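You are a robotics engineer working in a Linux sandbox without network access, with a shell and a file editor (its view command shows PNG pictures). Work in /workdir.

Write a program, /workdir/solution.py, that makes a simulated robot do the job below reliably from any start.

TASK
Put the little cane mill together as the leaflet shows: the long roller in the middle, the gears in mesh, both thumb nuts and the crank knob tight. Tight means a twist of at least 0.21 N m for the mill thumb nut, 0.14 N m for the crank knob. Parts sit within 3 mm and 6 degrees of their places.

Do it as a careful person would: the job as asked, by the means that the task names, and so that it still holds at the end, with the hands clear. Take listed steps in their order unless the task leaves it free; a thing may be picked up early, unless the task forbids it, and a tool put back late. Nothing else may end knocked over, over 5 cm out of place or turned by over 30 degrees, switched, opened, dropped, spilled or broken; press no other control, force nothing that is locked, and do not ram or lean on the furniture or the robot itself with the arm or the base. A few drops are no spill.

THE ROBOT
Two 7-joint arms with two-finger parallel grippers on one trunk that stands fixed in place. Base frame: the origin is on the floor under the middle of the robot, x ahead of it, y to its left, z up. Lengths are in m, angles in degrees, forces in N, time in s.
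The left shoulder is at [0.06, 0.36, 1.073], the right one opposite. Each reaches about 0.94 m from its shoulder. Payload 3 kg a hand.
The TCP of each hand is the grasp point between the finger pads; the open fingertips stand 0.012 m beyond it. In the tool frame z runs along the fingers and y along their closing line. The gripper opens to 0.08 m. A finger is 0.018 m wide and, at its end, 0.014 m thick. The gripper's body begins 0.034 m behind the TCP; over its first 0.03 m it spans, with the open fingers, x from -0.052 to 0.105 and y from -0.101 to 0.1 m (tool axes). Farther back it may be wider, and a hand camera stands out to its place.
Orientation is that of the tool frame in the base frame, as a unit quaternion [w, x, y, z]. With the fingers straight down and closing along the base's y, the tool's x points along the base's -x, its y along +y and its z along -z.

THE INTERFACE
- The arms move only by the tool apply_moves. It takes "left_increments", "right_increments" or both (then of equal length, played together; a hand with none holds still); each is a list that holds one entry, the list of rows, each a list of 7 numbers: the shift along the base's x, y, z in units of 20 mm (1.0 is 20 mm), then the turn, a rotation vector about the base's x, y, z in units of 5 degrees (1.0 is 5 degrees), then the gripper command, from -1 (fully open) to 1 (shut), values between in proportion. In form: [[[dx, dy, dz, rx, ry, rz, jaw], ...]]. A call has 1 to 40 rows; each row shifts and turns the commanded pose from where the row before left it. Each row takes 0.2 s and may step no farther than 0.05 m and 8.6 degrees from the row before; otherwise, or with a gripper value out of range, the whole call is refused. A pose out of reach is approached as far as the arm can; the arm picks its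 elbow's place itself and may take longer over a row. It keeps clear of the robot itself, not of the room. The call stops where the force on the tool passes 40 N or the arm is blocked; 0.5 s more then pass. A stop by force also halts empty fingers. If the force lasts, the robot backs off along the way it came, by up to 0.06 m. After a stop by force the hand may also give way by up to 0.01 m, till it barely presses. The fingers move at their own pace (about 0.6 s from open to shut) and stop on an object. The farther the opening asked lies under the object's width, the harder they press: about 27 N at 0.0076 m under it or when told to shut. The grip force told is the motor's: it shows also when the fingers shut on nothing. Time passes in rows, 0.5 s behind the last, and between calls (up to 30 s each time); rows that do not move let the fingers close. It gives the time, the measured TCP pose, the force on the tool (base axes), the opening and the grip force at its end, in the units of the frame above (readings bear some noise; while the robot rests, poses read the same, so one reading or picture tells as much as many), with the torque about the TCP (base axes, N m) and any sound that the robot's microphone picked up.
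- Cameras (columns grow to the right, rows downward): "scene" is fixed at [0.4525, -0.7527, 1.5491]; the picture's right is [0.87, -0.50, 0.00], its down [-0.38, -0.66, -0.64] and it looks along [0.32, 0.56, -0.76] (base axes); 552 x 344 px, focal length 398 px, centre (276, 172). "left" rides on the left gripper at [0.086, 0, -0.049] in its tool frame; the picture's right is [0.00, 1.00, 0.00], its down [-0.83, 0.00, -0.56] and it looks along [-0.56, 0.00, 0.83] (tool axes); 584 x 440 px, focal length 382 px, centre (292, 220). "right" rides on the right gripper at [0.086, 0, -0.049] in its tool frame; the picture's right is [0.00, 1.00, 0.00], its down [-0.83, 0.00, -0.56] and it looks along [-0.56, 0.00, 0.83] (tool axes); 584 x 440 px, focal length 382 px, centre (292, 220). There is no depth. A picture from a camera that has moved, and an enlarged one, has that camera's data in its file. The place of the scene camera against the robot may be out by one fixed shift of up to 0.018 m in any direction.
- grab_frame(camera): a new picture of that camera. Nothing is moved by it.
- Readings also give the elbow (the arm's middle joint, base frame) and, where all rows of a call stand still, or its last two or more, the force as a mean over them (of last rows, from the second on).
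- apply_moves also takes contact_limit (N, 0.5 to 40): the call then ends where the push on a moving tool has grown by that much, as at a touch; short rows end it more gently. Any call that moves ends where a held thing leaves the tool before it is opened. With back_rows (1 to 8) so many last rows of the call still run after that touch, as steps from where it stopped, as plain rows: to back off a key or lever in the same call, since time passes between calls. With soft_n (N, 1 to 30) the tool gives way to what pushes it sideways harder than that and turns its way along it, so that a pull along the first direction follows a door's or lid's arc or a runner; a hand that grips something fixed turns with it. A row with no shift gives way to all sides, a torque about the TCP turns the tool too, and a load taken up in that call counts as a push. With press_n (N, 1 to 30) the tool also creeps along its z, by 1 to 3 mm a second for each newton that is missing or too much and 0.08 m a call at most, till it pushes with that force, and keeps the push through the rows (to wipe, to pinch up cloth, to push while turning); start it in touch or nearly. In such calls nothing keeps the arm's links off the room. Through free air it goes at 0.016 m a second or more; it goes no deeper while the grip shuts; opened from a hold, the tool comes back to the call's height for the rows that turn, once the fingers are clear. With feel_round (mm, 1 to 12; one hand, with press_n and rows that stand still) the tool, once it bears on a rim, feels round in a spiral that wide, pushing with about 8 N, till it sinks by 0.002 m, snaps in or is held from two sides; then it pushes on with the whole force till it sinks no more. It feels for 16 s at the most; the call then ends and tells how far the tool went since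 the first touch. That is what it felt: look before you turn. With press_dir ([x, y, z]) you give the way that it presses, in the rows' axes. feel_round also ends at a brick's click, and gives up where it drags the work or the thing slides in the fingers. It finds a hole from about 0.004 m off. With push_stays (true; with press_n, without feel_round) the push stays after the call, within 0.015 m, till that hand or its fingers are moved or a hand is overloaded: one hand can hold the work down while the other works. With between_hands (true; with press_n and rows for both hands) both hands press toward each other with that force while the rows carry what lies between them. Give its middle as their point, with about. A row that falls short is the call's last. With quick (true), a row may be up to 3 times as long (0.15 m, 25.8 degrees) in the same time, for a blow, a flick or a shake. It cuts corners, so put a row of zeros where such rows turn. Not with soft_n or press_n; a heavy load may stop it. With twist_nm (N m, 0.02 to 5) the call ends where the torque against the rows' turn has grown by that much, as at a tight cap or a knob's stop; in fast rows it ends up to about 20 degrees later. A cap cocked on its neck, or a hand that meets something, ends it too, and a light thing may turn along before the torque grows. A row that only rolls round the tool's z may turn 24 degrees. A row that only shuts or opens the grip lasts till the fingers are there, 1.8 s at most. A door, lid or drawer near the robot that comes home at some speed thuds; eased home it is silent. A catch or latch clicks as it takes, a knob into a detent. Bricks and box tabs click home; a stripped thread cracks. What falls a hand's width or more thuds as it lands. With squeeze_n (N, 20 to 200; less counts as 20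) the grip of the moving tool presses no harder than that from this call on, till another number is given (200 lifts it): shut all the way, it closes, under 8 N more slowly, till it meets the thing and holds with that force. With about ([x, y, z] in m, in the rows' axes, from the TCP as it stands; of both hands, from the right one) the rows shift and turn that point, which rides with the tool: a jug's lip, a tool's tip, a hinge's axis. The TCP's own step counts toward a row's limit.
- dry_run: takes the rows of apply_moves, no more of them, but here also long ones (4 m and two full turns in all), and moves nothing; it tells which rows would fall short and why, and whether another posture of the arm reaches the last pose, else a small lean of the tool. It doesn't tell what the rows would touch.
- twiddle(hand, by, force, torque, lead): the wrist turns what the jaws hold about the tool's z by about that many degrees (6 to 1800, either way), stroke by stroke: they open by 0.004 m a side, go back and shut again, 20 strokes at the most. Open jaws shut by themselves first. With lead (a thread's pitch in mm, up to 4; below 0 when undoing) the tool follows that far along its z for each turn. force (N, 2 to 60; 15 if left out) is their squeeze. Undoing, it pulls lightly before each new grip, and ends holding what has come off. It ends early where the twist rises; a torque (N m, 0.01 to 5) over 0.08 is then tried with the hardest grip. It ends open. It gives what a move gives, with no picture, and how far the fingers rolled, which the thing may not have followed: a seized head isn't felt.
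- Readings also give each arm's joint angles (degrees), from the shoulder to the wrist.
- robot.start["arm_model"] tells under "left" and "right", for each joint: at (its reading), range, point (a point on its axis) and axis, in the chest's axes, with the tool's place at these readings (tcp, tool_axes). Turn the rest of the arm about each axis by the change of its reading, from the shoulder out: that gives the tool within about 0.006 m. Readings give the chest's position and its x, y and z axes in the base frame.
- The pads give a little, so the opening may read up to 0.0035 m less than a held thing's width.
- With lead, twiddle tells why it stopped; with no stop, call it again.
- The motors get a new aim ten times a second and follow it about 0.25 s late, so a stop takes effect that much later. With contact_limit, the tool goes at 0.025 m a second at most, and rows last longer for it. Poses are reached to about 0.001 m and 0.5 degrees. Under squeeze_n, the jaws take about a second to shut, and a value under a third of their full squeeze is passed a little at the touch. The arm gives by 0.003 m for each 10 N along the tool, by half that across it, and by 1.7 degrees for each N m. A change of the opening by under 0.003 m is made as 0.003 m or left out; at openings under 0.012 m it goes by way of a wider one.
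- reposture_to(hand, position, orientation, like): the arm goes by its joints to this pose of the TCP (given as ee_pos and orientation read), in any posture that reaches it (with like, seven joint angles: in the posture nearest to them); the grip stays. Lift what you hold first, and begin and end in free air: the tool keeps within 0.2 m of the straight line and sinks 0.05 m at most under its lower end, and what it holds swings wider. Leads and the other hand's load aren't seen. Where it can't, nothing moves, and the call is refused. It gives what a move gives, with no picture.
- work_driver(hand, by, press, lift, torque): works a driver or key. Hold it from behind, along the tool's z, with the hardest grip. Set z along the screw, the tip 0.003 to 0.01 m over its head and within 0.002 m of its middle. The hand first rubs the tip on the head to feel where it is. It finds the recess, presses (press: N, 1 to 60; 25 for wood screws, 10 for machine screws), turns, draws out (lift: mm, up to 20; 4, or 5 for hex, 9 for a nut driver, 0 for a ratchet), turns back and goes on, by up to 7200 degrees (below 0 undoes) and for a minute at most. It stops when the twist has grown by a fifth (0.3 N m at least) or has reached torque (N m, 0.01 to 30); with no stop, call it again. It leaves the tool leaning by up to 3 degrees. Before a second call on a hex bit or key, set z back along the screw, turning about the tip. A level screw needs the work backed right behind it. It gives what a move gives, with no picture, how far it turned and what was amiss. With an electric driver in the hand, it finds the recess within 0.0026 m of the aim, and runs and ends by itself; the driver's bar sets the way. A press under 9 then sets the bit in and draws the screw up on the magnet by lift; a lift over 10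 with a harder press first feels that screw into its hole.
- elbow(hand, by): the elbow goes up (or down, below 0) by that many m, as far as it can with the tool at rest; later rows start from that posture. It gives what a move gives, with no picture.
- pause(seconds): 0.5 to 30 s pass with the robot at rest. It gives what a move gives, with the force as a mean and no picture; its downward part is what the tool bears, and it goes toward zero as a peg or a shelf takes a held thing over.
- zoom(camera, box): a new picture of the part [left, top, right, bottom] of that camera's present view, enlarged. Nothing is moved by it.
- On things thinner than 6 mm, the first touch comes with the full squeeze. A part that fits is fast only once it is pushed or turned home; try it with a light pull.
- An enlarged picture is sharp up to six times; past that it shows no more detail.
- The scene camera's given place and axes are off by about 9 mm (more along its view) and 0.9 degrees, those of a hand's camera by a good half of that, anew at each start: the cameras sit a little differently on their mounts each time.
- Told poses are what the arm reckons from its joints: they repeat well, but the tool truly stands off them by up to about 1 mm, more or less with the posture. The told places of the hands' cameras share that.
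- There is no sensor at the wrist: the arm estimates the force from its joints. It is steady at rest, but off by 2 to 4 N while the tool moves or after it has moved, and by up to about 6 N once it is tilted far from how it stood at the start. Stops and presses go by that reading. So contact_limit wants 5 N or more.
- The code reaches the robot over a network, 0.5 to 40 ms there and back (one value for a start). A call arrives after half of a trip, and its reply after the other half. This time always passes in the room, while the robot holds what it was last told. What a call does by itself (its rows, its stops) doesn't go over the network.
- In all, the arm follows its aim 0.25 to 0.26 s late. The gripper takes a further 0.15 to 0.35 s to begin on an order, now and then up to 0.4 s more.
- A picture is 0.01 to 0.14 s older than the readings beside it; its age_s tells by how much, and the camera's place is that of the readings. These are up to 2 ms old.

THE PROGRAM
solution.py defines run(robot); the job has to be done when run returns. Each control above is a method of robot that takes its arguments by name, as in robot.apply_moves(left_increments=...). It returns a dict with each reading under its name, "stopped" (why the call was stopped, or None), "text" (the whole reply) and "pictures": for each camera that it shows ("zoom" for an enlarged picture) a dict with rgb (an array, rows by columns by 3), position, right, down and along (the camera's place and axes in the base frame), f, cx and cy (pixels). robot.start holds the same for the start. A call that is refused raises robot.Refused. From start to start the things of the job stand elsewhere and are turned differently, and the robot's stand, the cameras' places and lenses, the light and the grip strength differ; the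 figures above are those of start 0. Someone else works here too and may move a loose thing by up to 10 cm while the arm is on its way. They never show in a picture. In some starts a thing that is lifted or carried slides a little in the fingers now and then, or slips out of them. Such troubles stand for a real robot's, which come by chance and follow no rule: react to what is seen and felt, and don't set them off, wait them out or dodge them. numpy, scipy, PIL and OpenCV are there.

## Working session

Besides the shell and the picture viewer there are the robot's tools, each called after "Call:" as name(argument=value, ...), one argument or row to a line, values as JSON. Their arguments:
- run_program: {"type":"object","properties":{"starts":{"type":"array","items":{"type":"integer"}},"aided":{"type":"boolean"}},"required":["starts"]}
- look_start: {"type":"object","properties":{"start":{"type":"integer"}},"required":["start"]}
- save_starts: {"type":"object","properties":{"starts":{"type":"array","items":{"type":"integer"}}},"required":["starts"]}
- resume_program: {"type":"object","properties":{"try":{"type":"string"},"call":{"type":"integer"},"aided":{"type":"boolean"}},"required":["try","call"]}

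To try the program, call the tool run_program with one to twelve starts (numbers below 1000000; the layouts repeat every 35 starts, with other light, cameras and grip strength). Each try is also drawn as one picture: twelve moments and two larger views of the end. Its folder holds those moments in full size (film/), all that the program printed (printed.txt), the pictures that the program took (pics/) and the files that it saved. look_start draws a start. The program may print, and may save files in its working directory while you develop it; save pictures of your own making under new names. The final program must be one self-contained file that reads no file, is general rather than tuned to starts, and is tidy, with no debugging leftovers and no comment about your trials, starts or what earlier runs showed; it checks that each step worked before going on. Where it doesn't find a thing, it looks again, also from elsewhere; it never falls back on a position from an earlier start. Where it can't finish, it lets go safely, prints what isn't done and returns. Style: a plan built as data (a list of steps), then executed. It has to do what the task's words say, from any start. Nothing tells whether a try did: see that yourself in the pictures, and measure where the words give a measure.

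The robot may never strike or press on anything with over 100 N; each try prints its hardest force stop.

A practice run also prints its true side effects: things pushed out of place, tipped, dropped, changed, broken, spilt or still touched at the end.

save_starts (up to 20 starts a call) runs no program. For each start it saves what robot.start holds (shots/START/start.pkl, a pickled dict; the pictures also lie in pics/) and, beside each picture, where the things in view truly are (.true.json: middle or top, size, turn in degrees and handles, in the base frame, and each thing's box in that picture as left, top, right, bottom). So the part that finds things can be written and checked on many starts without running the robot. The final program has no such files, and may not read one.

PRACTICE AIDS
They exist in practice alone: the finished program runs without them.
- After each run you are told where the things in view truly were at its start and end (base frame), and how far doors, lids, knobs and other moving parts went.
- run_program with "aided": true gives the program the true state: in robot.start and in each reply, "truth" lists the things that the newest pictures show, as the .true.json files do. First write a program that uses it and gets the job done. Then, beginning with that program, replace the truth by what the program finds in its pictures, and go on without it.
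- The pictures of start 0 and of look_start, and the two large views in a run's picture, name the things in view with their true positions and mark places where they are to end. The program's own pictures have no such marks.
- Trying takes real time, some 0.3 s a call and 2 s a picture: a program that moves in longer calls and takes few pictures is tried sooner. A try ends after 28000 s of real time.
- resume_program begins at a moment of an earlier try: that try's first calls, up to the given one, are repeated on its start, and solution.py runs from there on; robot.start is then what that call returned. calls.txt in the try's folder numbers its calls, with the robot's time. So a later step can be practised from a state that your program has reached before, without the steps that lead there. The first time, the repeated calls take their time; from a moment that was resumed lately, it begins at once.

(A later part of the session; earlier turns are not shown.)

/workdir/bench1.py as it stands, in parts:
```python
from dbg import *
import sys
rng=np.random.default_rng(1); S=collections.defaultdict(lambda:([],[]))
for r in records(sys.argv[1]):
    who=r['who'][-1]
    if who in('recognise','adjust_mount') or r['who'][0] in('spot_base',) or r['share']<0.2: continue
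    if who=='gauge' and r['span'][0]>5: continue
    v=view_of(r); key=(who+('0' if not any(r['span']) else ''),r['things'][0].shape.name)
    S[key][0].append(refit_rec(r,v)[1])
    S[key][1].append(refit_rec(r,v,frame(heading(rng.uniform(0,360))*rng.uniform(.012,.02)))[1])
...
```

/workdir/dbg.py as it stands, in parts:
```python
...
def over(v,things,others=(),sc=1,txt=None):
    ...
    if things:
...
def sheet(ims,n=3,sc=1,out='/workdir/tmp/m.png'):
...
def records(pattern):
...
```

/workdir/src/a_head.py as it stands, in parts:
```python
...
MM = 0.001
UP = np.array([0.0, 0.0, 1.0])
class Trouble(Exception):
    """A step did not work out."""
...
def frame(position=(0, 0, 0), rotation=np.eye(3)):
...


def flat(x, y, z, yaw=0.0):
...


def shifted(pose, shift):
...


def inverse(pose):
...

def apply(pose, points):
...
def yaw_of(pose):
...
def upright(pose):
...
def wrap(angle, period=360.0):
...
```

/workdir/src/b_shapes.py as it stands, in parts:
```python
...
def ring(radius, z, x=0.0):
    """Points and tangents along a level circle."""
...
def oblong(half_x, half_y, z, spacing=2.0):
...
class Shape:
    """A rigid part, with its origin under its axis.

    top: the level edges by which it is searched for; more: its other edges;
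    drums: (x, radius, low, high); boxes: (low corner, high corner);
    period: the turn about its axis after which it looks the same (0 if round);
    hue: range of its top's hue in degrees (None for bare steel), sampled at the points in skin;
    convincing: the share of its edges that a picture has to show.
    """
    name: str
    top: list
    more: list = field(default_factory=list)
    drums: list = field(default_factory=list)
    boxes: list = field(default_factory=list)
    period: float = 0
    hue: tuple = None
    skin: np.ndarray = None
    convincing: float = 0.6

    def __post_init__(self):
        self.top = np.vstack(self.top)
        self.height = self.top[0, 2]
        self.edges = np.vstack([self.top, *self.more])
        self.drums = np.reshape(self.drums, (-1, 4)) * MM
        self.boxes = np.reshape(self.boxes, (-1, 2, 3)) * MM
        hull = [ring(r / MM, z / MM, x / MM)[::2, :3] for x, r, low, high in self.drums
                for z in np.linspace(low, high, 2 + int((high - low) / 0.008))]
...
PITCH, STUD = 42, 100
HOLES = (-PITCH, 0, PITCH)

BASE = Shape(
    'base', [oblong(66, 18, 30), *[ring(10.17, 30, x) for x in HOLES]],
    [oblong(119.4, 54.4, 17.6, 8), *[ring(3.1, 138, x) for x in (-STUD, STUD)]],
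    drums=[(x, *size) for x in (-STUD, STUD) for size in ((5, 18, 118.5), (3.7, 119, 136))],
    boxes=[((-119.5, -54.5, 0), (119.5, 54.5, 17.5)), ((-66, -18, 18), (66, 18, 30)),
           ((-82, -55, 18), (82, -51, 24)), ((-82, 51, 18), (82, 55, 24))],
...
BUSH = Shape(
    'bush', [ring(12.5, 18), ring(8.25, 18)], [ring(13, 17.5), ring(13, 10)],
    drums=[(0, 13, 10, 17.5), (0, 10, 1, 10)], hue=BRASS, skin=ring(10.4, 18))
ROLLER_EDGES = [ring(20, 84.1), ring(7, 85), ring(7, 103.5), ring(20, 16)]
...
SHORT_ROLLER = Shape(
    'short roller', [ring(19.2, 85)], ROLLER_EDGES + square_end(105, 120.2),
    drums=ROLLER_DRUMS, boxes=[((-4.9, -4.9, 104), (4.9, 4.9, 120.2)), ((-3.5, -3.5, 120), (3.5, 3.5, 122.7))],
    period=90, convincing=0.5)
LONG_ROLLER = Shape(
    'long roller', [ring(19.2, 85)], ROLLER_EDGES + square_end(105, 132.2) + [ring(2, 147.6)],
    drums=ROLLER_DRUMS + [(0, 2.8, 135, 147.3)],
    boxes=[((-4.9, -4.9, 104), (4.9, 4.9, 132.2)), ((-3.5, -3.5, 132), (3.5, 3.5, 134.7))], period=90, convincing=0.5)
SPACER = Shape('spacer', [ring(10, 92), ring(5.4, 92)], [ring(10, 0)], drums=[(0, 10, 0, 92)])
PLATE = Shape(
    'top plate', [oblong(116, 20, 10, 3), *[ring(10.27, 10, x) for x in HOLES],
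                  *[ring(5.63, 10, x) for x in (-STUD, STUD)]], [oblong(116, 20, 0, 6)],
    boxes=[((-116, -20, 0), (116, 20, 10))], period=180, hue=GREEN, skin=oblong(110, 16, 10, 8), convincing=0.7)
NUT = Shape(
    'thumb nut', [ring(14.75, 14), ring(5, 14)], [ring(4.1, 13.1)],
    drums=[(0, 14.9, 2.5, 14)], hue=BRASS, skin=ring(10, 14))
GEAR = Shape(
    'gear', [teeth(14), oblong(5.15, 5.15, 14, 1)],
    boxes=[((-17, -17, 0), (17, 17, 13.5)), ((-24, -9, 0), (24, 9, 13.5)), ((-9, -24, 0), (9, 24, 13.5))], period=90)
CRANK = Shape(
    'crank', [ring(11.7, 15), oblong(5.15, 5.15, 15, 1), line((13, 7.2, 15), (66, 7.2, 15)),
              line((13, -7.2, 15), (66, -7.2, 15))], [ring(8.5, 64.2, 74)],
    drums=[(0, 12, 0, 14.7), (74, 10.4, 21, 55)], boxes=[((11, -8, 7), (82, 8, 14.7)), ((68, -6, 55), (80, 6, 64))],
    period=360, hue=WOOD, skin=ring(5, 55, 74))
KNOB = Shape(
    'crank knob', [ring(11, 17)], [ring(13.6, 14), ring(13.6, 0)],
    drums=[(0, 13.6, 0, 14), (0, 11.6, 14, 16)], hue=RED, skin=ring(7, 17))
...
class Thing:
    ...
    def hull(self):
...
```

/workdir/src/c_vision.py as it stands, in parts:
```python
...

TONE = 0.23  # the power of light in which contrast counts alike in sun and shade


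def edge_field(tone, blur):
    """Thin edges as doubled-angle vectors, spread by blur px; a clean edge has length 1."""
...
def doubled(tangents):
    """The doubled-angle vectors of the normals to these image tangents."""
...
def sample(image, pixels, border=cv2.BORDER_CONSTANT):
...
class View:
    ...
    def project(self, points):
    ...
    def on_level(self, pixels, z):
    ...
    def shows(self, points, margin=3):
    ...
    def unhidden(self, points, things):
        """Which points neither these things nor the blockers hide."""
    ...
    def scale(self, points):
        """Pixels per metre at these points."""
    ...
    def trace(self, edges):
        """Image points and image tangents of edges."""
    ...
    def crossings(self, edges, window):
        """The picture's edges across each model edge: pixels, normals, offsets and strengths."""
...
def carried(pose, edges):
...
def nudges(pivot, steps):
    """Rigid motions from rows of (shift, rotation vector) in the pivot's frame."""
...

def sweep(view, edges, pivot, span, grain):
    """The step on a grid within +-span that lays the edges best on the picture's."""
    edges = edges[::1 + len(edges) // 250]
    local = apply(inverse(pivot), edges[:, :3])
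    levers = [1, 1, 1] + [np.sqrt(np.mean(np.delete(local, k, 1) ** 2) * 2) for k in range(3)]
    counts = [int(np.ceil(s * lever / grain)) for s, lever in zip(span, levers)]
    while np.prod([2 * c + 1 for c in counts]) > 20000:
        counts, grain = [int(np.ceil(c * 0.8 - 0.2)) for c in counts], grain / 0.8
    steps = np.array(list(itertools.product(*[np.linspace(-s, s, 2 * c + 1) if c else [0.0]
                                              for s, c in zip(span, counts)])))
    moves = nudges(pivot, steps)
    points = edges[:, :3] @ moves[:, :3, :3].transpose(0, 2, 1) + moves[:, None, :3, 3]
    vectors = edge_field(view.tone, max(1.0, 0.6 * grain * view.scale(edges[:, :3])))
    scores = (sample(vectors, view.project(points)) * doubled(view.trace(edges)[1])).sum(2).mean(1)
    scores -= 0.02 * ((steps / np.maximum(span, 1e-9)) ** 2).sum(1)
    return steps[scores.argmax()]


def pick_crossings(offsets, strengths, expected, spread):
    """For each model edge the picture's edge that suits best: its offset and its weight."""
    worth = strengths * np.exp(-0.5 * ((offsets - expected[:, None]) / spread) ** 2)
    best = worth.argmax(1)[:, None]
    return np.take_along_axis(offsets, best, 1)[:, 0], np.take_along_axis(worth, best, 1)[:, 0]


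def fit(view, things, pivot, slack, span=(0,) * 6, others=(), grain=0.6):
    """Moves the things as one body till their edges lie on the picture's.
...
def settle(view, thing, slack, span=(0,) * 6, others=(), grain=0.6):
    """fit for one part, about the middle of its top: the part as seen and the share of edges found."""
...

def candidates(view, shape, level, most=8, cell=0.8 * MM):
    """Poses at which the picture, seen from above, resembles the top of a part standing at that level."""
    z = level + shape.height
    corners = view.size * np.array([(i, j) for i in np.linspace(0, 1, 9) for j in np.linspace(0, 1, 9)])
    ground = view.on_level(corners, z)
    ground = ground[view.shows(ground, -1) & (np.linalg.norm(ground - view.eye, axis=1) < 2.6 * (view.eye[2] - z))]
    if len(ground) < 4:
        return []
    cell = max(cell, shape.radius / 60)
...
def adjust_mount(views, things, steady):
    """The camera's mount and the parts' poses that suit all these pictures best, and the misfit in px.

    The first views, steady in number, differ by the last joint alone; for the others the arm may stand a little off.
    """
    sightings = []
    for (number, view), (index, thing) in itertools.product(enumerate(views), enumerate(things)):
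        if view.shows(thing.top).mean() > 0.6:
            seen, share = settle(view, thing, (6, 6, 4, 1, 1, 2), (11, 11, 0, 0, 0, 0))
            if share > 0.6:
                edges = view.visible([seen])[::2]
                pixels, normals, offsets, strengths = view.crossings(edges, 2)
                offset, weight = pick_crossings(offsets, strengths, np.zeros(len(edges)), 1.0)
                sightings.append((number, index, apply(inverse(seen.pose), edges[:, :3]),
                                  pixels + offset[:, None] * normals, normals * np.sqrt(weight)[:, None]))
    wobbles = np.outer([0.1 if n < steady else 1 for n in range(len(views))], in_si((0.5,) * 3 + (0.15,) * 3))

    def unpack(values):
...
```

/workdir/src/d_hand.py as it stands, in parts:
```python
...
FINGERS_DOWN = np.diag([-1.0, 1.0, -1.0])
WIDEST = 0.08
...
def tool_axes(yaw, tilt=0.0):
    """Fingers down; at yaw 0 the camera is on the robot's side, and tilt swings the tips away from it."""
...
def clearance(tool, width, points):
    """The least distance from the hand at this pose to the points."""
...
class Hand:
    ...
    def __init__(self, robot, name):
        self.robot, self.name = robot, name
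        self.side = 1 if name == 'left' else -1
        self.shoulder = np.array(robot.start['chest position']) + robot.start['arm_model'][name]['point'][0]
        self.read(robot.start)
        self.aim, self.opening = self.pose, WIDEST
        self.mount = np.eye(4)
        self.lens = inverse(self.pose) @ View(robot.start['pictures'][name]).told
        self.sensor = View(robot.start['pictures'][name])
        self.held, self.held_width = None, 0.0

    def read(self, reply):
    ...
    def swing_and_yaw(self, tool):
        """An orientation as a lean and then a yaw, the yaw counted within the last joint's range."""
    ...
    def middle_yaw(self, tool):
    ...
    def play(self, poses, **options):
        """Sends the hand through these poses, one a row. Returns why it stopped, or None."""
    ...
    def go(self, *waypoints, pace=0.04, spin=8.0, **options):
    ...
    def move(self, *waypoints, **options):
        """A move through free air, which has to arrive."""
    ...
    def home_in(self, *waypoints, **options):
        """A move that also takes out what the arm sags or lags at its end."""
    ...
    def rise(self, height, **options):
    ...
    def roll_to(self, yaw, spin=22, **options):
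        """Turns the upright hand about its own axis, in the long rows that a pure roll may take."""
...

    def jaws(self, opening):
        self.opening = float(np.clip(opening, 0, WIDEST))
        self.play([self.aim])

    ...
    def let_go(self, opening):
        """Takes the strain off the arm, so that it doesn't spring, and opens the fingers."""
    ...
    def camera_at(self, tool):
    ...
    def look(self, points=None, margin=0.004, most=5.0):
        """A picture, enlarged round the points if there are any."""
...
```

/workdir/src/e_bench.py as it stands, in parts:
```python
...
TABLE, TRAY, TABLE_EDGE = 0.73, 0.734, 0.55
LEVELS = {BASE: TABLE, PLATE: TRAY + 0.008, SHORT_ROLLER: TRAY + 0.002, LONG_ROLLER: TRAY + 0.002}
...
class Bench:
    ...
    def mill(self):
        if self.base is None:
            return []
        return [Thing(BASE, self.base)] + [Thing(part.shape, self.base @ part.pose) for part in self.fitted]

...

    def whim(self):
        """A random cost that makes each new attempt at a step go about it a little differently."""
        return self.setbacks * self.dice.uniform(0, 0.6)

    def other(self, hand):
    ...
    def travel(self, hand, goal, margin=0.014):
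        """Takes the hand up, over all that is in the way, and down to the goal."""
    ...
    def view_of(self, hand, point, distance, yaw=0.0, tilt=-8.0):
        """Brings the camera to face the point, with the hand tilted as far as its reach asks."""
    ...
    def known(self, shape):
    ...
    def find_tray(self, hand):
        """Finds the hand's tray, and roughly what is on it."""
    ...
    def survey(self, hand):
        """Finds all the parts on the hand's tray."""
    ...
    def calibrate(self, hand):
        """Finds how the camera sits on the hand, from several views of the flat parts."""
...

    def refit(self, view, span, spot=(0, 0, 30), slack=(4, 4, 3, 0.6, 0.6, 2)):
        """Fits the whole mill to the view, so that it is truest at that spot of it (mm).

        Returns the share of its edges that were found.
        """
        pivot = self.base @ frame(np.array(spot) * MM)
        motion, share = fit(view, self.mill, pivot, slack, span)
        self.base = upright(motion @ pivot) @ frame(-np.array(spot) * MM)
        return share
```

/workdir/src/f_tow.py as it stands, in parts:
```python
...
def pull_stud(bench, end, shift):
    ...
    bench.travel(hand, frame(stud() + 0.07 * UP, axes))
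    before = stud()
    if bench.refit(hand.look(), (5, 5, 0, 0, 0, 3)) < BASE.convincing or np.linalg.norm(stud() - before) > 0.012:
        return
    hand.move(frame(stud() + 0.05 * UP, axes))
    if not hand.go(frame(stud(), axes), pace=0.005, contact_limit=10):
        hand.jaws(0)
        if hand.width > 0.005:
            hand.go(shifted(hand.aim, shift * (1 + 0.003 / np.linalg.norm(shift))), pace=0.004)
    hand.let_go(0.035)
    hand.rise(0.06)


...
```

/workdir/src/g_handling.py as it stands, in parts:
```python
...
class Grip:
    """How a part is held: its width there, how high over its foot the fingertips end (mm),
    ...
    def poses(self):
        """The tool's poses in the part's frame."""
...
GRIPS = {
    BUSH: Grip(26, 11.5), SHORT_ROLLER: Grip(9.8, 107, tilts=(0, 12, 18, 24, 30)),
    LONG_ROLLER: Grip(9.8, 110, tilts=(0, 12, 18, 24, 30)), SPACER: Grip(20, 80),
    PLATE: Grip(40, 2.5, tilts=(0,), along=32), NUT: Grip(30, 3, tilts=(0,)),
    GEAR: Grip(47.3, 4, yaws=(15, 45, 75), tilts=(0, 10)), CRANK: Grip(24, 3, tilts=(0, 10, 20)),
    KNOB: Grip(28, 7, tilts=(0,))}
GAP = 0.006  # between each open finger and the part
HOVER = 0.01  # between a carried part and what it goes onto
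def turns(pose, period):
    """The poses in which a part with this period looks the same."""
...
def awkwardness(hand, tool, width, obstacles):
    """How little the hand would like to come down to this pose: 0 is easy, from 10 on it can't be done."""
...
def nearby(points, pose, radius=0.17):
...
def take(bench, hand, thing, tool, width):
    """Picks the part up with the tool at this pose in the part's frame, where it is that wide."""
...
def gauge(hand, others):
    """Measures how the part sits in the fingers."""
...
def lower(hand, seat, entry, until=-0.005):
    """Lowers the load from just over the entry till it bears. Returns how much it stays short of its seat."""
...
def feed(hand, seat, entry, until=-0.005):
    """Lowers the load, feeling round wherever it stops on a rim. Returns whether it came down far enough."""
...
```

View /workdir/tmp/m.png

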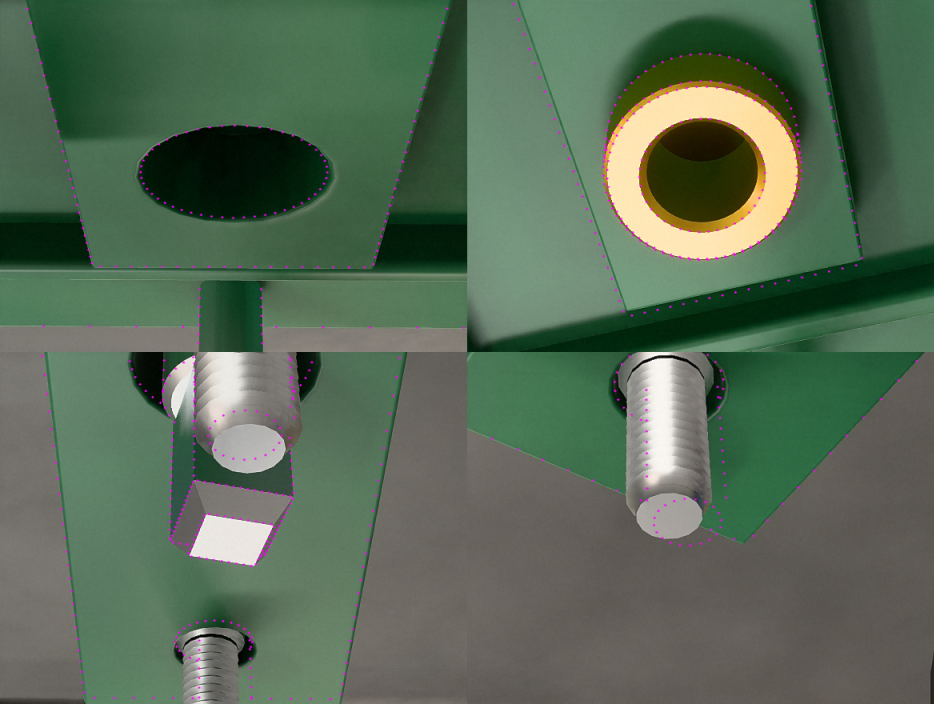

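```bash
cd /workdir && python3 - <<'E'
p='src/b_shapes.py'; s=open(p).read()
s=s.replace("""[oblong(66, 18, 30), *[ring(10.17, 30, x) for x in HOLES]],
    [oblong(119.4, 54.4, 17.6, 8), *[ring(3.1, 138, x) for x in (-STUD, STUD)]],""","""[oblong(66, 18, 30), *[ring(10.85, 30, x) for x in HOLES]],
    [*[ring(10.25, 29.4, x) for x in HOLES], oblong(119.4, 54.4, 17.6, 8), *[ring(3, 138, x) for x in (-STUD, STUD)]],""")
s=s.replace("((-66, -18, 18), (66, 18, 30))","((-66, -18, 18), (66, 18, 29.5))")
s=s.replace("""[ring(13, 17.5), ring(13, 10)],
    drums=[(0, 13, 10, 17.5), (0, 10, 1, 10)]""","""[ring(13, 17.5), ring(13, 10), ring(7.25, 17)],
    drums=[(0, 13, 10, 17.2), (0, 10, 1, 10)]""")
s=s.replace("""[oblong(116, 20, 10, 3), *[ring(10.27, 10, x) for x in HOLES],
                  *[ring(5.63, 10, x) for x in (-STUD, STUD)]], [oblong(116, 20, 0, 6)],
    boxes=[((-116, -20, 0), (116, 20, 10))]""","""[oblong(116, 20, 10, 3), *[ring(radius + 0.6, 10, x) for radius, x in BORES]],
    [oblong(116, 20, 0, 6), *[ring(radius, 9.4, x) for radius, x in BORES]],
    boxes=[((-116, -20, 0), (116, 20, 9.5))]""")
s=s.replace("HOLES = (-PITCH, 0, PITCH)\n","HOLES = (-PITCH, 0, PITCH)\nBORES = [(10.27, x) for x in HOLES] + [(5.63, -STUD), (5.63, STUD)]\n")
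s=s.replace(", convincing=0.5)",")").replace(", convincing=0.7)",")").replace("    convincing: float = 0.6\n","").replace(";\n    convincing: the share of its edges that a picture has to show.",".")
open(p,'w').write(s)

p='src/c_vision.py'; s=open(p).read()
s=s.replace("in sun and shade\n","in sun and shade\nCONVINCING = 0.6  # the share of a part's edges that a picture has to show\n")
a=s.index("def sweep("); b=s.index("def pick_crossings")
s=s[:a]+'''def sweep(view, edges, pivot, span, grain):
    """The step on a grid within +-span that lays the edges best on the picture's."""
    def traced(steps):
        moves = nudges(pivot, steps)
        turned = (edges.reshape(-1, 3) @ moves[:, :3, :3].transpose(0, 2, 1)).reshape(len(moves), -1, 6)
        turned[..., :3] += moves[:, None, :3, 3]
        return view.trace(turned)

    edges = edges[::1 + len(edges) // 200]
    grain *= view.scale(edges[:, :3])
    pixels, tangents = traced(np.vstack([np.zeros(6), 0.1 * np.diag(span)]))
    across = ((pixels[1:] - pixels[0]) * tangents[0, :, ::-1] * [1, -1]).sum(2)
    reaches = 10 * np.percentile(np.abs(across), 85, axis=1)
    while np.prod(2 * np.round(reaches / grain) + 1) > 15000:
        grain *= 1.1
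    steps = np.array(list(itertools.product(*[np.linspace(-s, s, 2 * count + 1) if count else [0.0]
                                              for s, count in zip(span, np.round(reaches / grain).astype(int))])))
    pixels, tangents = traced(steps)
    scores = (sample(edge_field(view.tone, max(1.0, 0.6 * grain)), pixels) * doubled(tangents)).sum(2).mean(1)
    scores -= 0.02 * ((steps / np.maximum(span, 1e-9)) ** 2).sum(1)
    return steps[scores.argmax()]


'''+s[b:]
s=s.replace('''def candidates(view''','''def settle_turned(view, thing, slack, others, spacing):
    """settle for a part whose turn about its axis is not known."""
    seeds = [Thing(thing.shape, thing.pose @ flat(0, 0, 0, yaw)) for yaw in np.arange(0, thing.shape.period, spacing)]
    return max((settle(view, seed, slack, (1.5, 1.5, 0, 0, 0, spacing / 2), others, 0.4) for seed in seeds),
               key=lambda pair: pair[1])


def candidates(view''')
s=s.replace("            if share > 0.6:","            if share > CONVINCING:")
open(p,'w').write(s)

import re
for p in ('src/e_bench.py','src/f_tow.py','src/g_handling.py'):
    s=open(p).read(); s=re.sub(r'(load\.shape|shape|BASE)\.convincing','CONVINCING',s); open(p,'w').write(s)
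p='src/f_tow.py'; s=open(p).read()
s=s.replace("np.linalg.norm(shift))), pace=0.004)","np.linalg.norm(shift))), pace=0.004, contact_limit=26)")
open(p,'w').write(s)
p='src/g_handling.py'; s=open(p).read()
s=s.replace("KNOB: Grip(28, 7,","KNOB: Grip(28, 7.5,")
open(p,'w').write(s)
p='src/d_hand.py'; s=open(p).read()
s=s.replace('''    def jaws(self, opening):
        self.opening = float(np.clip(opening, 0, WIDEST))
        self.play([self.aim])''','''    def jaws(self, opening, squeeze=200):
        self.opening = float(np.clip(opening, 0, WIDEST))
        self.play([self.aim], **({} if squeeze == self.squeeze else {'squeeze_n': squeeze}))
        self.squeeze = squeeze''')
s=s.replace("self.aim, self.opening = self.pose, WIDEST","self.aim, self.opening, self.squeeze = self.pose, WIDEST, 200")
open(p,'w').write(s)
p='src/e_bench.py'; s=open(p).read()
s=s.replace("def refit(self, view, span, spot=(0, 0, 30), slack=(4, 4, 3, 0.6, 0.6, 2)):","def refit(self, view, span, spot=(0, 0, 30)):")
s=s.replace("fit(view, self.mill, pivot, slack, span)","fit(view, self.mill, pivot, (4, 4, 3, 0.6, 0.6, 2), span)")
s=s.replace("    def whim(self):",'''    def fitted_at(self, shapes, x):
        """The part of one of these shapes that was fitted last at that place along the row (mm)."""
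        return [part for part in self.fitted if part.shape in shapes and abs(part.pose[0, 3] - x * MM) < 0.01][-1]

    def placed(self, part):
        """A fitted part where it stands on the table."""
        return Thing(part.shape, self.base @ part.pose)

    def rest_of_mill(self, part=None):
        """The mill without this fitted part, or without the base."""
        return [thing for thing, own in zip(self.mill, [None, *self.fitted]) if own is not part]

    def whim(self):''')
s=s.replace("[Thing(part.shape, self.base @ part.pose) for part in self.fitted]","[self.placed(part) for part in self.fitted]")
open(p,'w').write(s)
E
cat > src/h_steps.py <<'E'
# ---------------------------------------------------------------- the kinds of step

@dataclass
class Fit:
    """One part goes to its seat, x along the row and level over the table (mm).

    entry is the height over the seat at which it first meets the mill, onto the shape that it meets,
    mark the radius and the level of what it meets on that, and yaws the turns at which it may sit.
    """
    hand: str
    shape: Shape
    x: float
    level: float
    entry: float
    onto: Shape
    mark: tuple
    yaws: tuple = tuple(range(0, 360, 15))

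    @property
    def name(self):
        return f'fit the {self.shape.name} at {self.x:+} mm, {self.level} mm up'

    def seat(self, bench, yaw=0):
        return bench.base @ flat(self.x * MM, 0, self.level * MM, yaw)

    def hover(self, seat):
        return shifted(seat, (self.entry * MM + HOVER) * UP)

    def marked(self, bench):
        return apply(bench.base, ring(self.mark[0], self.mark[1] + 0.5, self.x)[:, :3])

    def receiver(self, bench):
        """The fitted part that this one goes onto; None for the base."""
        return None if self.onto is BASE else bench.fitted_at([self.onto], 0 if self.onto is PLATE else self.x)

    def choose(self, bench, hand):
        """The part to take, the tool's pose on it and the yaw at which to seat it."""
        grip, mill = GRIPS[self.shape], bench.mill
        width = grip.width * MM + 2 * GAP
        there = nearby(bench.obstacles(), self.seat(bench))

        def cost_of_seating(tool, yaw):
            seat = self.seat(bench, yaw)
            cost = awkwardness(hand, seat @ tool, width - GAP, there) + bench.whim()
            if cost < 10:
                camera = hand.camera_at(self.hover(seat) @ tool)
                for weight, points in ((6, Thing(self.shape, self.hover(seat)).top), (2, self.marked(bench))):
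                    cost += weight * (1 - camera.unhidden(points, mill).mean())
            return cost

        options = []
        for tool in grip.poses():
            seating, yaw = min((cost_of_seating(tool, yaw), yaw) for yaw in self.yaws)
            for thing in bench.known(self.shape):
                here = nearby(bench.obstacles(but=thing), thing.pose)
                options += [(seating + awkwardness(hand, pose @ tool, width, here) + 6 * (1 + tool[2, 2]) + bench.whim(),
                             thing, pose, tool, yaw) for pose in turns(thing.pose, self.shape.period)]
        if not options:
            raise Trouble(f'no {self.shape.name} is to be seen')
        _, thing, thing.pose, tool, yaw = min(options, key=lambda option: option[0])
        return thing, tool, yaw

    def sight(self, bench, hand, yaw):
        """Measures the mill from where the hand will bring the part. Returns the seat."""
        spot = np.array([self.x, 0, self.mark[1]])
        if bench.refit(hand.look(), (4, 4, 3, 0, 0, 1), spot) < 0.7 * CONVINCING:
            raise Trouble('the mill is not where it was')
        return self.sight_closely(bench, hand, yaw) if self.mark[0] < STUD else self.seat(bench, yaw)

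    def sight_closely(self, bench, hand, yaw):
        part, mark = self.receiver(bench), self.marked(bench)
        motion, share = fit(hand.look(mark, margin=0.012), [bench.placed(part) if part else bench.mill[0]], frame(mark.mean(0)),
                            (1, 1, 0.4, 0, 0, 0.3), (2, 2, 0, 0, 0, 0), bench.rest_of_mill(part), grain=0.3)
        return motion @ self.seat(bench, yaw) if share > 0.8 * CONVINCING else self.seat(bench, yaw)

    def insert(self, bench, hand, seat, yaw):
        return feed(hand, seat, self.entry * MM)

    def check(self, bench, hand, seat):
        thing = Thing(self.shape, seat)
        seen, share = settle(hand.look(thing.hull), thing, (2, 2, 2, 1, 1, 3), (2, 2, 3, 0, 0, 0), bench.mill)
        if share < CONVINCING or np.abs(seen.top - thing.top).mean(0).max() > 0.0035:
            raise Trouble(f'the {self.shape.name} is not seen in its seat')

    def __call__(self, bench):
        hand, width = bench.hands[self.hand], GRIPS[self.shape].width * MM
        thing, tool, yaw = self.choose(bench, hand)
        hand.jaws(width + 2 * GAP)
        bench.travel(hand, self.hover(self.seat(bench, yaw)) @ tool)
        seat = self.sight(bench, hand, yaw)
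        take(bench, hand, thing, tool, width)
        for _ in range(3):
            bench.travel(hand, self.hover(seat) @ inverse(hand.held.pose))
            gauge(hand, bench.mill)
            hand.home_in(self.hover(seat) @ inverse(hand.held.pose), pace=0.005, spin=3)
            if self.insert(bench, hand, seat, yaw):
                break
        else:
            raise Trouble(f'the {self.shape.name} does not go in')
        seat = flat(*seat[:3, 3], yaw_of(hand.load.pose))
        hand.let_go(hand.width + 1.5 * GAP)
        hand.rise(0.045, pace=0.015)
        self.check(bench, hand, seat)
        bench.fitted.append(Thing(self.shape, flat(self.x * MM, 0, self.level * MM, yaw_of(inverse(bench.base) @ seat))))


@dataclass
class FitOnSquare(Fit):
    """The part goes onto a roller's square as that stands, and is turned with it to its yaw at turn_at mm over the seat."""
    turn_at: float = 6

    def sight_closely(self, bench, hand, yaw):
        part, seat = self.receiver(bench), self.seat(bench, yaw)
        roller = bench.placed(part)
        view = hand.look(roller.hull[roller.hull[:, 2] > seat[2, 3] - 0.005])
        seen, share = settle_turned(view, roller, (1, 1, 0.5, 0, 0, 10), bench.rest_of_mill(part), 15)
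        if share < CONVINCING:
            raise Trouble("the roller's square is not to be seen")
        part.pose = flat(*part.pose[:3, 3], yaw_of(inverse(bench.base) @ seen.pose))
        return flat(*seen.pose[:2, 3], seat[2, 3], yaw_of(seat) + wrap(yaw_of(seen.pose) - yaw_of(seat), 90))

    def insert(self, bench, hand, seat, yaw):
        if not feed(hand, seat, self.entry * MM, self.turn_at * MM):
            return False
        load, roller = hand.load.pose, self.receiver(bench)
        wanted = flat(*load[:2, 3], seat[2, 3] + self.turn_at * MM, yaw_of(self.seat(bench, yaw)))
        hand.go(wanted @ inverse(upright(load)) @ hand.pose, pace=0.004, spin=3)
        roller.pose = flat(*roller.pose[:3, 3], yaw)
        if abs(lower(hand, seat, self.entry * MM)) > 0.0035:
            raise Trouble(f'the {self.shape.name} does not go down its square')
        return True


@dataclass
class Tighten:
    """The part that rests on its thread is screwed down to its level (mm) with that pitch, and tightened (N m)."""
    hand: str
    shape: Shape
    x: float
    level: float
    pitch: float
    twist: float

    @property
    def name(self):
        return f'tighten the {self.shape.name} at {self.x:+} mm'

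    @property
    def opening(self):
        return GRIPS[self.shape].width * MM + 0.008

    def locate(self, bench, hand):
        """Looks at the part from just above. Returns the point at which to grip it and the point at which that ends."""
        part, lift = bench.fitted_at([self.shape], self.x), (GRIPS[self.shape].tips + 12) * MM * UP
        thing = bench.placed(part)
        hand.jaws(self.opening)
        bench.travel(hand, frame(thing.pose[:3, 3] + lift + 0.03 * UP, tool_axes(hand.swing_and_yaw(hand.aim)[1])))
        seen, share = settle(hand.look(thing.hull), thing, (1.5, 1.5, 3, 0, 0, 0), (4, 4, 9, 0, 0, 0), grain=0.4)
        if share < CONVINCING:
            raise Trouble(f'the {self.shape.name} is not on its thread')
        part.pose[2, 3] = max(seen.pose[2, 3] - TABLE, self.level * MM)
        return (np.array([*seen.pose[:2, 3], TABLE + level]) + lift for level in (part.pose[2, 3], self.level * MM))

    def free_yaws(self, bench, hand, spot):
        """The ends of the widest run of yaws through which the hand turns freely there, clockwise."""
        obstacles = nearby(bench.obstacles(), frame(spot))
        obstacles = obstacles[obstacles[:, 2] > spot[2] - 0.002]
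        yaws = hand.middle_yaw(frame(spot, FINGERS_DOWN)) + np.arange(140, -141, -5)
        runs = itertools.groupby(yaws, lambda yaw: clearance(frame(spot, tool_axes(yaw)), self.opening, obstacles) > 0.0025)
        run = max((list(run) for free, run in runs if free), key=len)
        return run[0], run[-1]

    def stroke(self, hand, spot, start, end, squeeze=20, **options):
        """Grips the part at one yaw, turns it toward the other and lets go. Returns the twist that it held."""
        if hand.roll_to(start):
            raise Trouble(f'the hand met something beside the {self.shape.name}')
        hand.home_in(frame(spot, tool_axes(start)), pace=0.008)
        hand.jaws(0, squeeze)
        if hand.width < self.opening - 0.014:
            raise Trouble(f'the fingers did not close on the {self.shape.name}')
        hand.roll_to(end, **options)
        loaded = hand.torque[2]
        hand.jaws(self.opening, squeeze)
        return loaded - hand.torque[2]

    def run_down(self, bench, hand):
        """Screws the part down with a light grip. Returns the point at which it is gripped then."""
        for rounds in range(4):
            spot, floor = self.locate(bench, hand)
            if rounds and spot[2] < floor[2] + 0.002:
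                return floor
            while spot[2] > floor[2] - 0.3 * self.pitch * MM:
                at = np.maximum(spot - 0.4 * self.pitch * MM * UP, floor)
                start, end = self.free_yaws(bench, hand, at)
                self.stroke(hand, at, start, end)
                spot[2] -= (start - end) / 360 * self.pitch * MM
        raise Trouble(f'the {self.shape.name} does not run down its thread')

    def pull_tight(self, hand, spot, start, end):
        """Turns on with the hardest grip till the part holds the twist, with some to spare."""
        held = 0
        for stroke in range(40):
            twist = self.stroke(hand, spot, start, start - 24, 200, spin=1.5, twist_nm=1.5 * self.twist)
            held = held + 1 if twist > self.twist * (1.15 if stroke < 8 else 1.03) else 0
            if held == 2:
                return
            if twist < 0.3 * self.twist:
                self.stroke(hand, spot, start, end)
        raise Trouble(f'the {self.shape.name} does not get tight')

    def __call__(self, bench):
        hand = bench.hands[self.hand]
        spot = self.run_down(bench, hand)
        self.pull_tight(hand, spot, *self.free_yaws(bench, hand, spot))
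        hand.rise(0.05)


@dataclass
class TightenOnCrank(Tighten):
    """The crank would turn along, so it is brought round to that heading, where the other hand stands in its way."""
    heading: float = 120

    def see_crank(self, bench, hand):
        part = bench.fitted_at([CRANK], 0)
        crank = bench.placed(part)
        view = bench.view_of(hand, crank.pose[:3, 3], 0.3)
        seen, share = settle_turned(view, crank, (2, 2, 1, 0, 0, 4), bench.rest_of_mill(part), 8)
        if share < 0.8 * CONVINCING:
            raise Trouble('the crank is not to be seen')
        part.pose = flat(*part.pose[:3, 3], yaw_of(inverse(bench.base) @ seen.pose))
        return seen.pose

    def __call__(self, bench):
        hand = bench.hands[self.hand]
        helper, spot = bench.other(hand), self.run_down(bench, hand)
        for _ in range(6):
            crank = self.see_crank(bench, hand)
            ahead = (yaw_of(crank) - self.heading + 25) % 360 - 25
            start, end = self.free_yaws(bench, hand, spot)
            bench.travel(hand, frame(spot + 0.03 * UP, tool_axes(yaw_of(crank) if ahead < 25 else start)))
            if ahead < 25:
                break
            for _ in range(2):
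                self.stroke(hand, spot, start, start - ahead / 2, spin=8)
        else:
            raise Trouble('the crank does not come round')
        stop = frame(apply(crank, np.array([74, 0, 45]) * MM), tool_axes(yaw_of(crank) - 180, 55))
        before = stop @ frame(-0.09 * UP)
        helper.jaws(0.036)
        helper.move(before)
        if helper.go(stop, pace=0.005, contact_limit=8):
            raise Trouble("the fingers met the crank's handle")
        self.pull_tight(hand, spot, yaw_of(crank) + 20, yaw_of(crank) - 20)
        helper.jaws(0.05)
        helper.move(before, pace=0.015)
        hand.rise(0.05)


E
cat > src/p_plan.py <<'E'
# ---------------------------------------------------------------- the plan

@dataclass
class Chore:
    """A step that is one action on the whole bench."""
    name: str
    action: object

    def __call__(self, bench):
        self.action(bench)


def get_to_know(name):
    def action(bench):
        hand = bench.hands[name]
        bench.find_tray(hand)
        bench.calibrate(hand)
        bench.survey(hand)
    return action


OFFSET_YAWS, SQUARE_YAWS = tuple(range(15, 360, 30)), (0, 90, 180, 270)
OUTER, STUDS = (-PITCH, PITCH), (-STUD, STUD)
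PLAN = [
    Chore('look over the left tray', get_to_know('left')),
    Chore('look over the right tray', get_to_know('right')),
    Chore('draw the base within reach', draw_base_near),
    *[Fit('left', BUSH, x, 20, 10, BASE, (11, 30)) for x in HOLES],
    *[Fit('left', SHORT_ROLLER, x, 23, 15, BUSH, (10, 38), OFFSET_YAWS) for x in OUTER],
    Fit('left', LONG_ROLLER, 0, 23, 15, BUSH, (10, 38), SQUARE_YAWS),
    *[Fit('right', SPACER, x, 18, 120, BASE, (3, 138)) for x in STUDS],
    Fit('right', PLATE, 0, 110, 61, BASE, (STUD, 138), (0, 180)),
    *[Fit('left', BUSH, x, 110, 36, PLATE, (11, 120)) for x in OUTER],
    Fit('left', BUSH, 0, 110, 61, PLATE, (11, 120)),
    *[step for x in STUDS for step in (Fit('right', NUT, x, 128, 10, BASE, (3, 138)),
                                       Tighten('right', NUT, x, 120, pitch=1.25, twist=0.21))],
    *[FitOnSquare('left', GEAR, x, 128, 18, SHORT_ROLLER, (5, 146), OFFSET_YAWS) for x in OUTER],
    FitOnSquare('left', GEAR, 0, 128, 43, LONG_ROLLER, (5, 158), SQUARE_YAWS, turn_at=18),
    FitOnSquare('right', CRANK, 0, 142, 29, LONG_ROLLER, (5, 158), SQUARE_YAWS, turn_at=4),
    Fit('right', KNOB, 0, 163, 8, LONG_ROLLER, (2, 171)),
    TightenOnCrank('right', KNOB, 0, 157, pitch=1.0, twist=0.14),
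]
E
python3 bench1.py '027_*' | awk '{print}' | cut -c1-100 | grep -v "n  [12] "
```

```text
__call__ crank knob          n  6 present min 0.79 med 0.82 | displaced med 0.18 max 0.37
__call__ thumb nut           n  8 present min 0.95 med 0.96 | displaced med 0.19 max 0.32
check bush                   n 15 present min 0.94 med 0.99 | displaced med 0.22 max 0.37
check gear                   n  3 present min 0.99 med 1.00 | displaced med 0.19 max 0.23
check short roller           n  4 present min 0.87 med 0.91 | displaced med 0.20 max 0.35
check spacer                 n  4 present min 0.87 med 0.93 | displaced med 0.28 max 0.34
gauge bush                   n 15 present min 0.73 med 0.86 | displaced med 0.32 max 0.59
gauge gear                   n  3 present min 0.99 med 1.00 | displaced med 0.24 max 0.25
gauge short roller           n  4 present min 0.76 med 0.80 | displaced med 0.29 max 0.36
gauge spacer                 n  4 present min 0.84 med 0.86 | displaced med 0.29 max 0.35
refit base                   n 53 present min 0.51 med 0.73 | displaced med 0.26 max 0.82
refit0 base                  n 36 present min 0.50 med 0.81 | displaced med 0.18 max 0.45
take bush                    n 15 present min 0.96 med 0.99 | displaced med 0.25 max 0.43
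take gear                    n  3 present min 1.00 med 1.00 | displaced med 0.19 max 0.20
take short roller            n  6 present min 0.82 med 0.87 | displaced med 0.28 max 0.50
take spacer                  n  4 present min 0.86 med 0.89 | displaced med 0.37 max 0.41
```

```bash
cd /workdir && cat > t.py <<'E'
from dbg import *
G={BUSH:[(12.5,18),(8.25,18),(13,17.5),(13,10),(7.25,17)],NUT:[(14.75,14),(5,14),(4.1,13.1)],KNOB:[(11,17),(13.6,14),(13.6,0)],SPACER:[(10,92),(5.4,92)],
 SHORT_ROLLER:[(19.2,85),(20,84.1),(7,85),(7,103.5),(20,16)],CRANK:[(11.7,15),(8.5,64.2,74)],PLATE:[(10.87,10),(10.27,9.4),(6.23,10,100),(5.63,9.4,100)],GEAR:[]}
S=collections.defaultdict(list); Z=collections.defaultdict(list)
for r in records('027_*'):
    t=r['things'][0]
    if r['share']<.75 or t.shape not in G: continue
    lev=LEVELS.get(t.shape,TRAY); t=Thing(t.shape,r['m']@t.pose); v=view_of(r)
    if r['who'][-1]=='take':
        Z[t.shape.name].append((settle(v,t,(5,5,6,0,0,3))[0].pose[2,3]-lev)*1e3)
    if r['who'][-1]=='recognise' and 'zoom' in r['path']:
        top=apply(t.pose,[0,0,t.shape.height]); new=v.on_level(v.project(top),lev+t.shape.height)
        t=Thing(t.shape,shifted(t.pose,new-top)); t,_=settle(v,t,(2,2,0,0,0,3))
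        k=v.scale(t.hull)*MM
        for g in G[t.shape]:
            e=carried(t.pose,ring(*g)); c=v.project(e[:,:3].mean(0)); e=e[v.shows(e[:,:3])&v.unhidden(e[:,:3],[t])]
            if len(e)<5: continue
            px,n,off,st=v.crossings(e,.9*k); o,w=pick_crossings(off,st,np.zeros(len(e)),.45*k)
            S[(t.shape.name,g)]+=list(np.where(w>.2,o*np.sign(((px-c)*n).sum(1))/k,np.nan))
for k,a in S.items(): a=np.array(a); print(k,len(a),'found %.2f'%np.isfinite(a).mean(),np.nanpercentile(a,[20,50,80]))
for k,a in Z.items(): print(k,np.round(a,1))
E
python3 t.py
```

```text
('bush', (12.5, 18)) 2170 found 1.00 [-0.01  0.03  0.07]
('bush', (8.25, 18)) 1435 found 0.99 [0.04 0.08 0.12]
('bush', (13, 17.5)) 2275 found 1.00 [-0.32 -0.09  0.02]
('bush', (13, 10)) 1229 found 0.96 [-0.04  0.02  0.07]
('bush', (7.25, 17)) 1260 found 0.99 [0.05 0.09 0.39]
('short roller', (19.2, 85)) 1009 found 0.94 [-0.27 -0.12  0.05]
('short roller', (20, 84.1)) 1014 found 0.99 [-0.1  0.   0.1]
('short roller', (7, 85)) 324 found 0.94 [-0.17 -0.08  0.02]
('short roller', (7, 103.5)) 396 found 0.97 [-0.03  0.08  0.23]
('short roller', (20, 16)) 604 found 0.96 [-0.16  0.05  0.22]
('top plate', (10.87, 10)) 324 found 1.00 [-0.55 -0.42 -0.28]
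('top plate', (10.27, 9.4)) 306 found 1.00 [0.13 0.18 0.26]
('top plate', (6.23, 10, 100)) 186 found 0.97 [-0.55 -0.37 -0.13]
('top plate', (5.63, 9.4, 100)) 168 found 1.00 [0.   0.14 0.25]
('thumb nut', (14.75, 14)) 864 found 1.00 [-0.15 -0.12 -0.09]
('thumb nut', (5, 14)) 300 found 0.99 [0.15 0.17 0.19]
('crank knob', (11, 17)) 330 found 0.99 [-0.08 -0.01  0.03]
('crank knob', (13.6, 14)) 408 found 1.00 [-0.02  0.03  0.11]
('crank knob', (13.6, 0)) 209 found 1.00 [-0.07 -0.    0.27]
('spacer', (10, 92)) 700 found 0.98 [-0.28 -0.05  0.05]
('spacer', (5.4, 92)) 378 found 0.97 [-0.18  0.08  0.44]
('crank', (11.7, 15)) 290 found 1.00 [-0.28 -0.07  0.16]
('crank', (8.5, 64.2, 74)) 210 found 1.00 [-0.08 -0.03  0.01]
bush [ 1.   0.9  0.9 -0.3 -0.1  0.2  0.2 -0.2  0.2  0.  -0.1  0.1  0.1  0.3  0.3]
short roller [ 0.2 -0.4  0.  -0.9  0.  -0.5]
spacer [-1.3 -1.1 -2.4 -2.2]
top plate [-0.8]
thumb nut [-1.2 -1.4]
gear [ 0.  -0.2 -0.2]
crank [-1.4]
crank knob [-0.6]
```

```bash
cd /workdir && cat > t.py <<'E'
from dbg import *
ims=[]
for r in records('027_start[35]'):
    t=r['things'][0]
    if t.shape in(SPACER,) and r['who'][-1] in('take','gauge') and r['span'][0]<6 and len(ims)<6:
        v=view_of(r); t=Thing(t.shape,r['m']@t.pose); c=(v.project(t.top).mean(0)*3).astype(int)
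        im=np.pad(over(v,[t],sc=3),((200,200),(200,200),(0,0))); ims.append(im[c[1]:c[1]+400,c[0]:c[0]+400])
sheet(ims,3,.8)
E
python3 t.py
```

```text
(no output)
```

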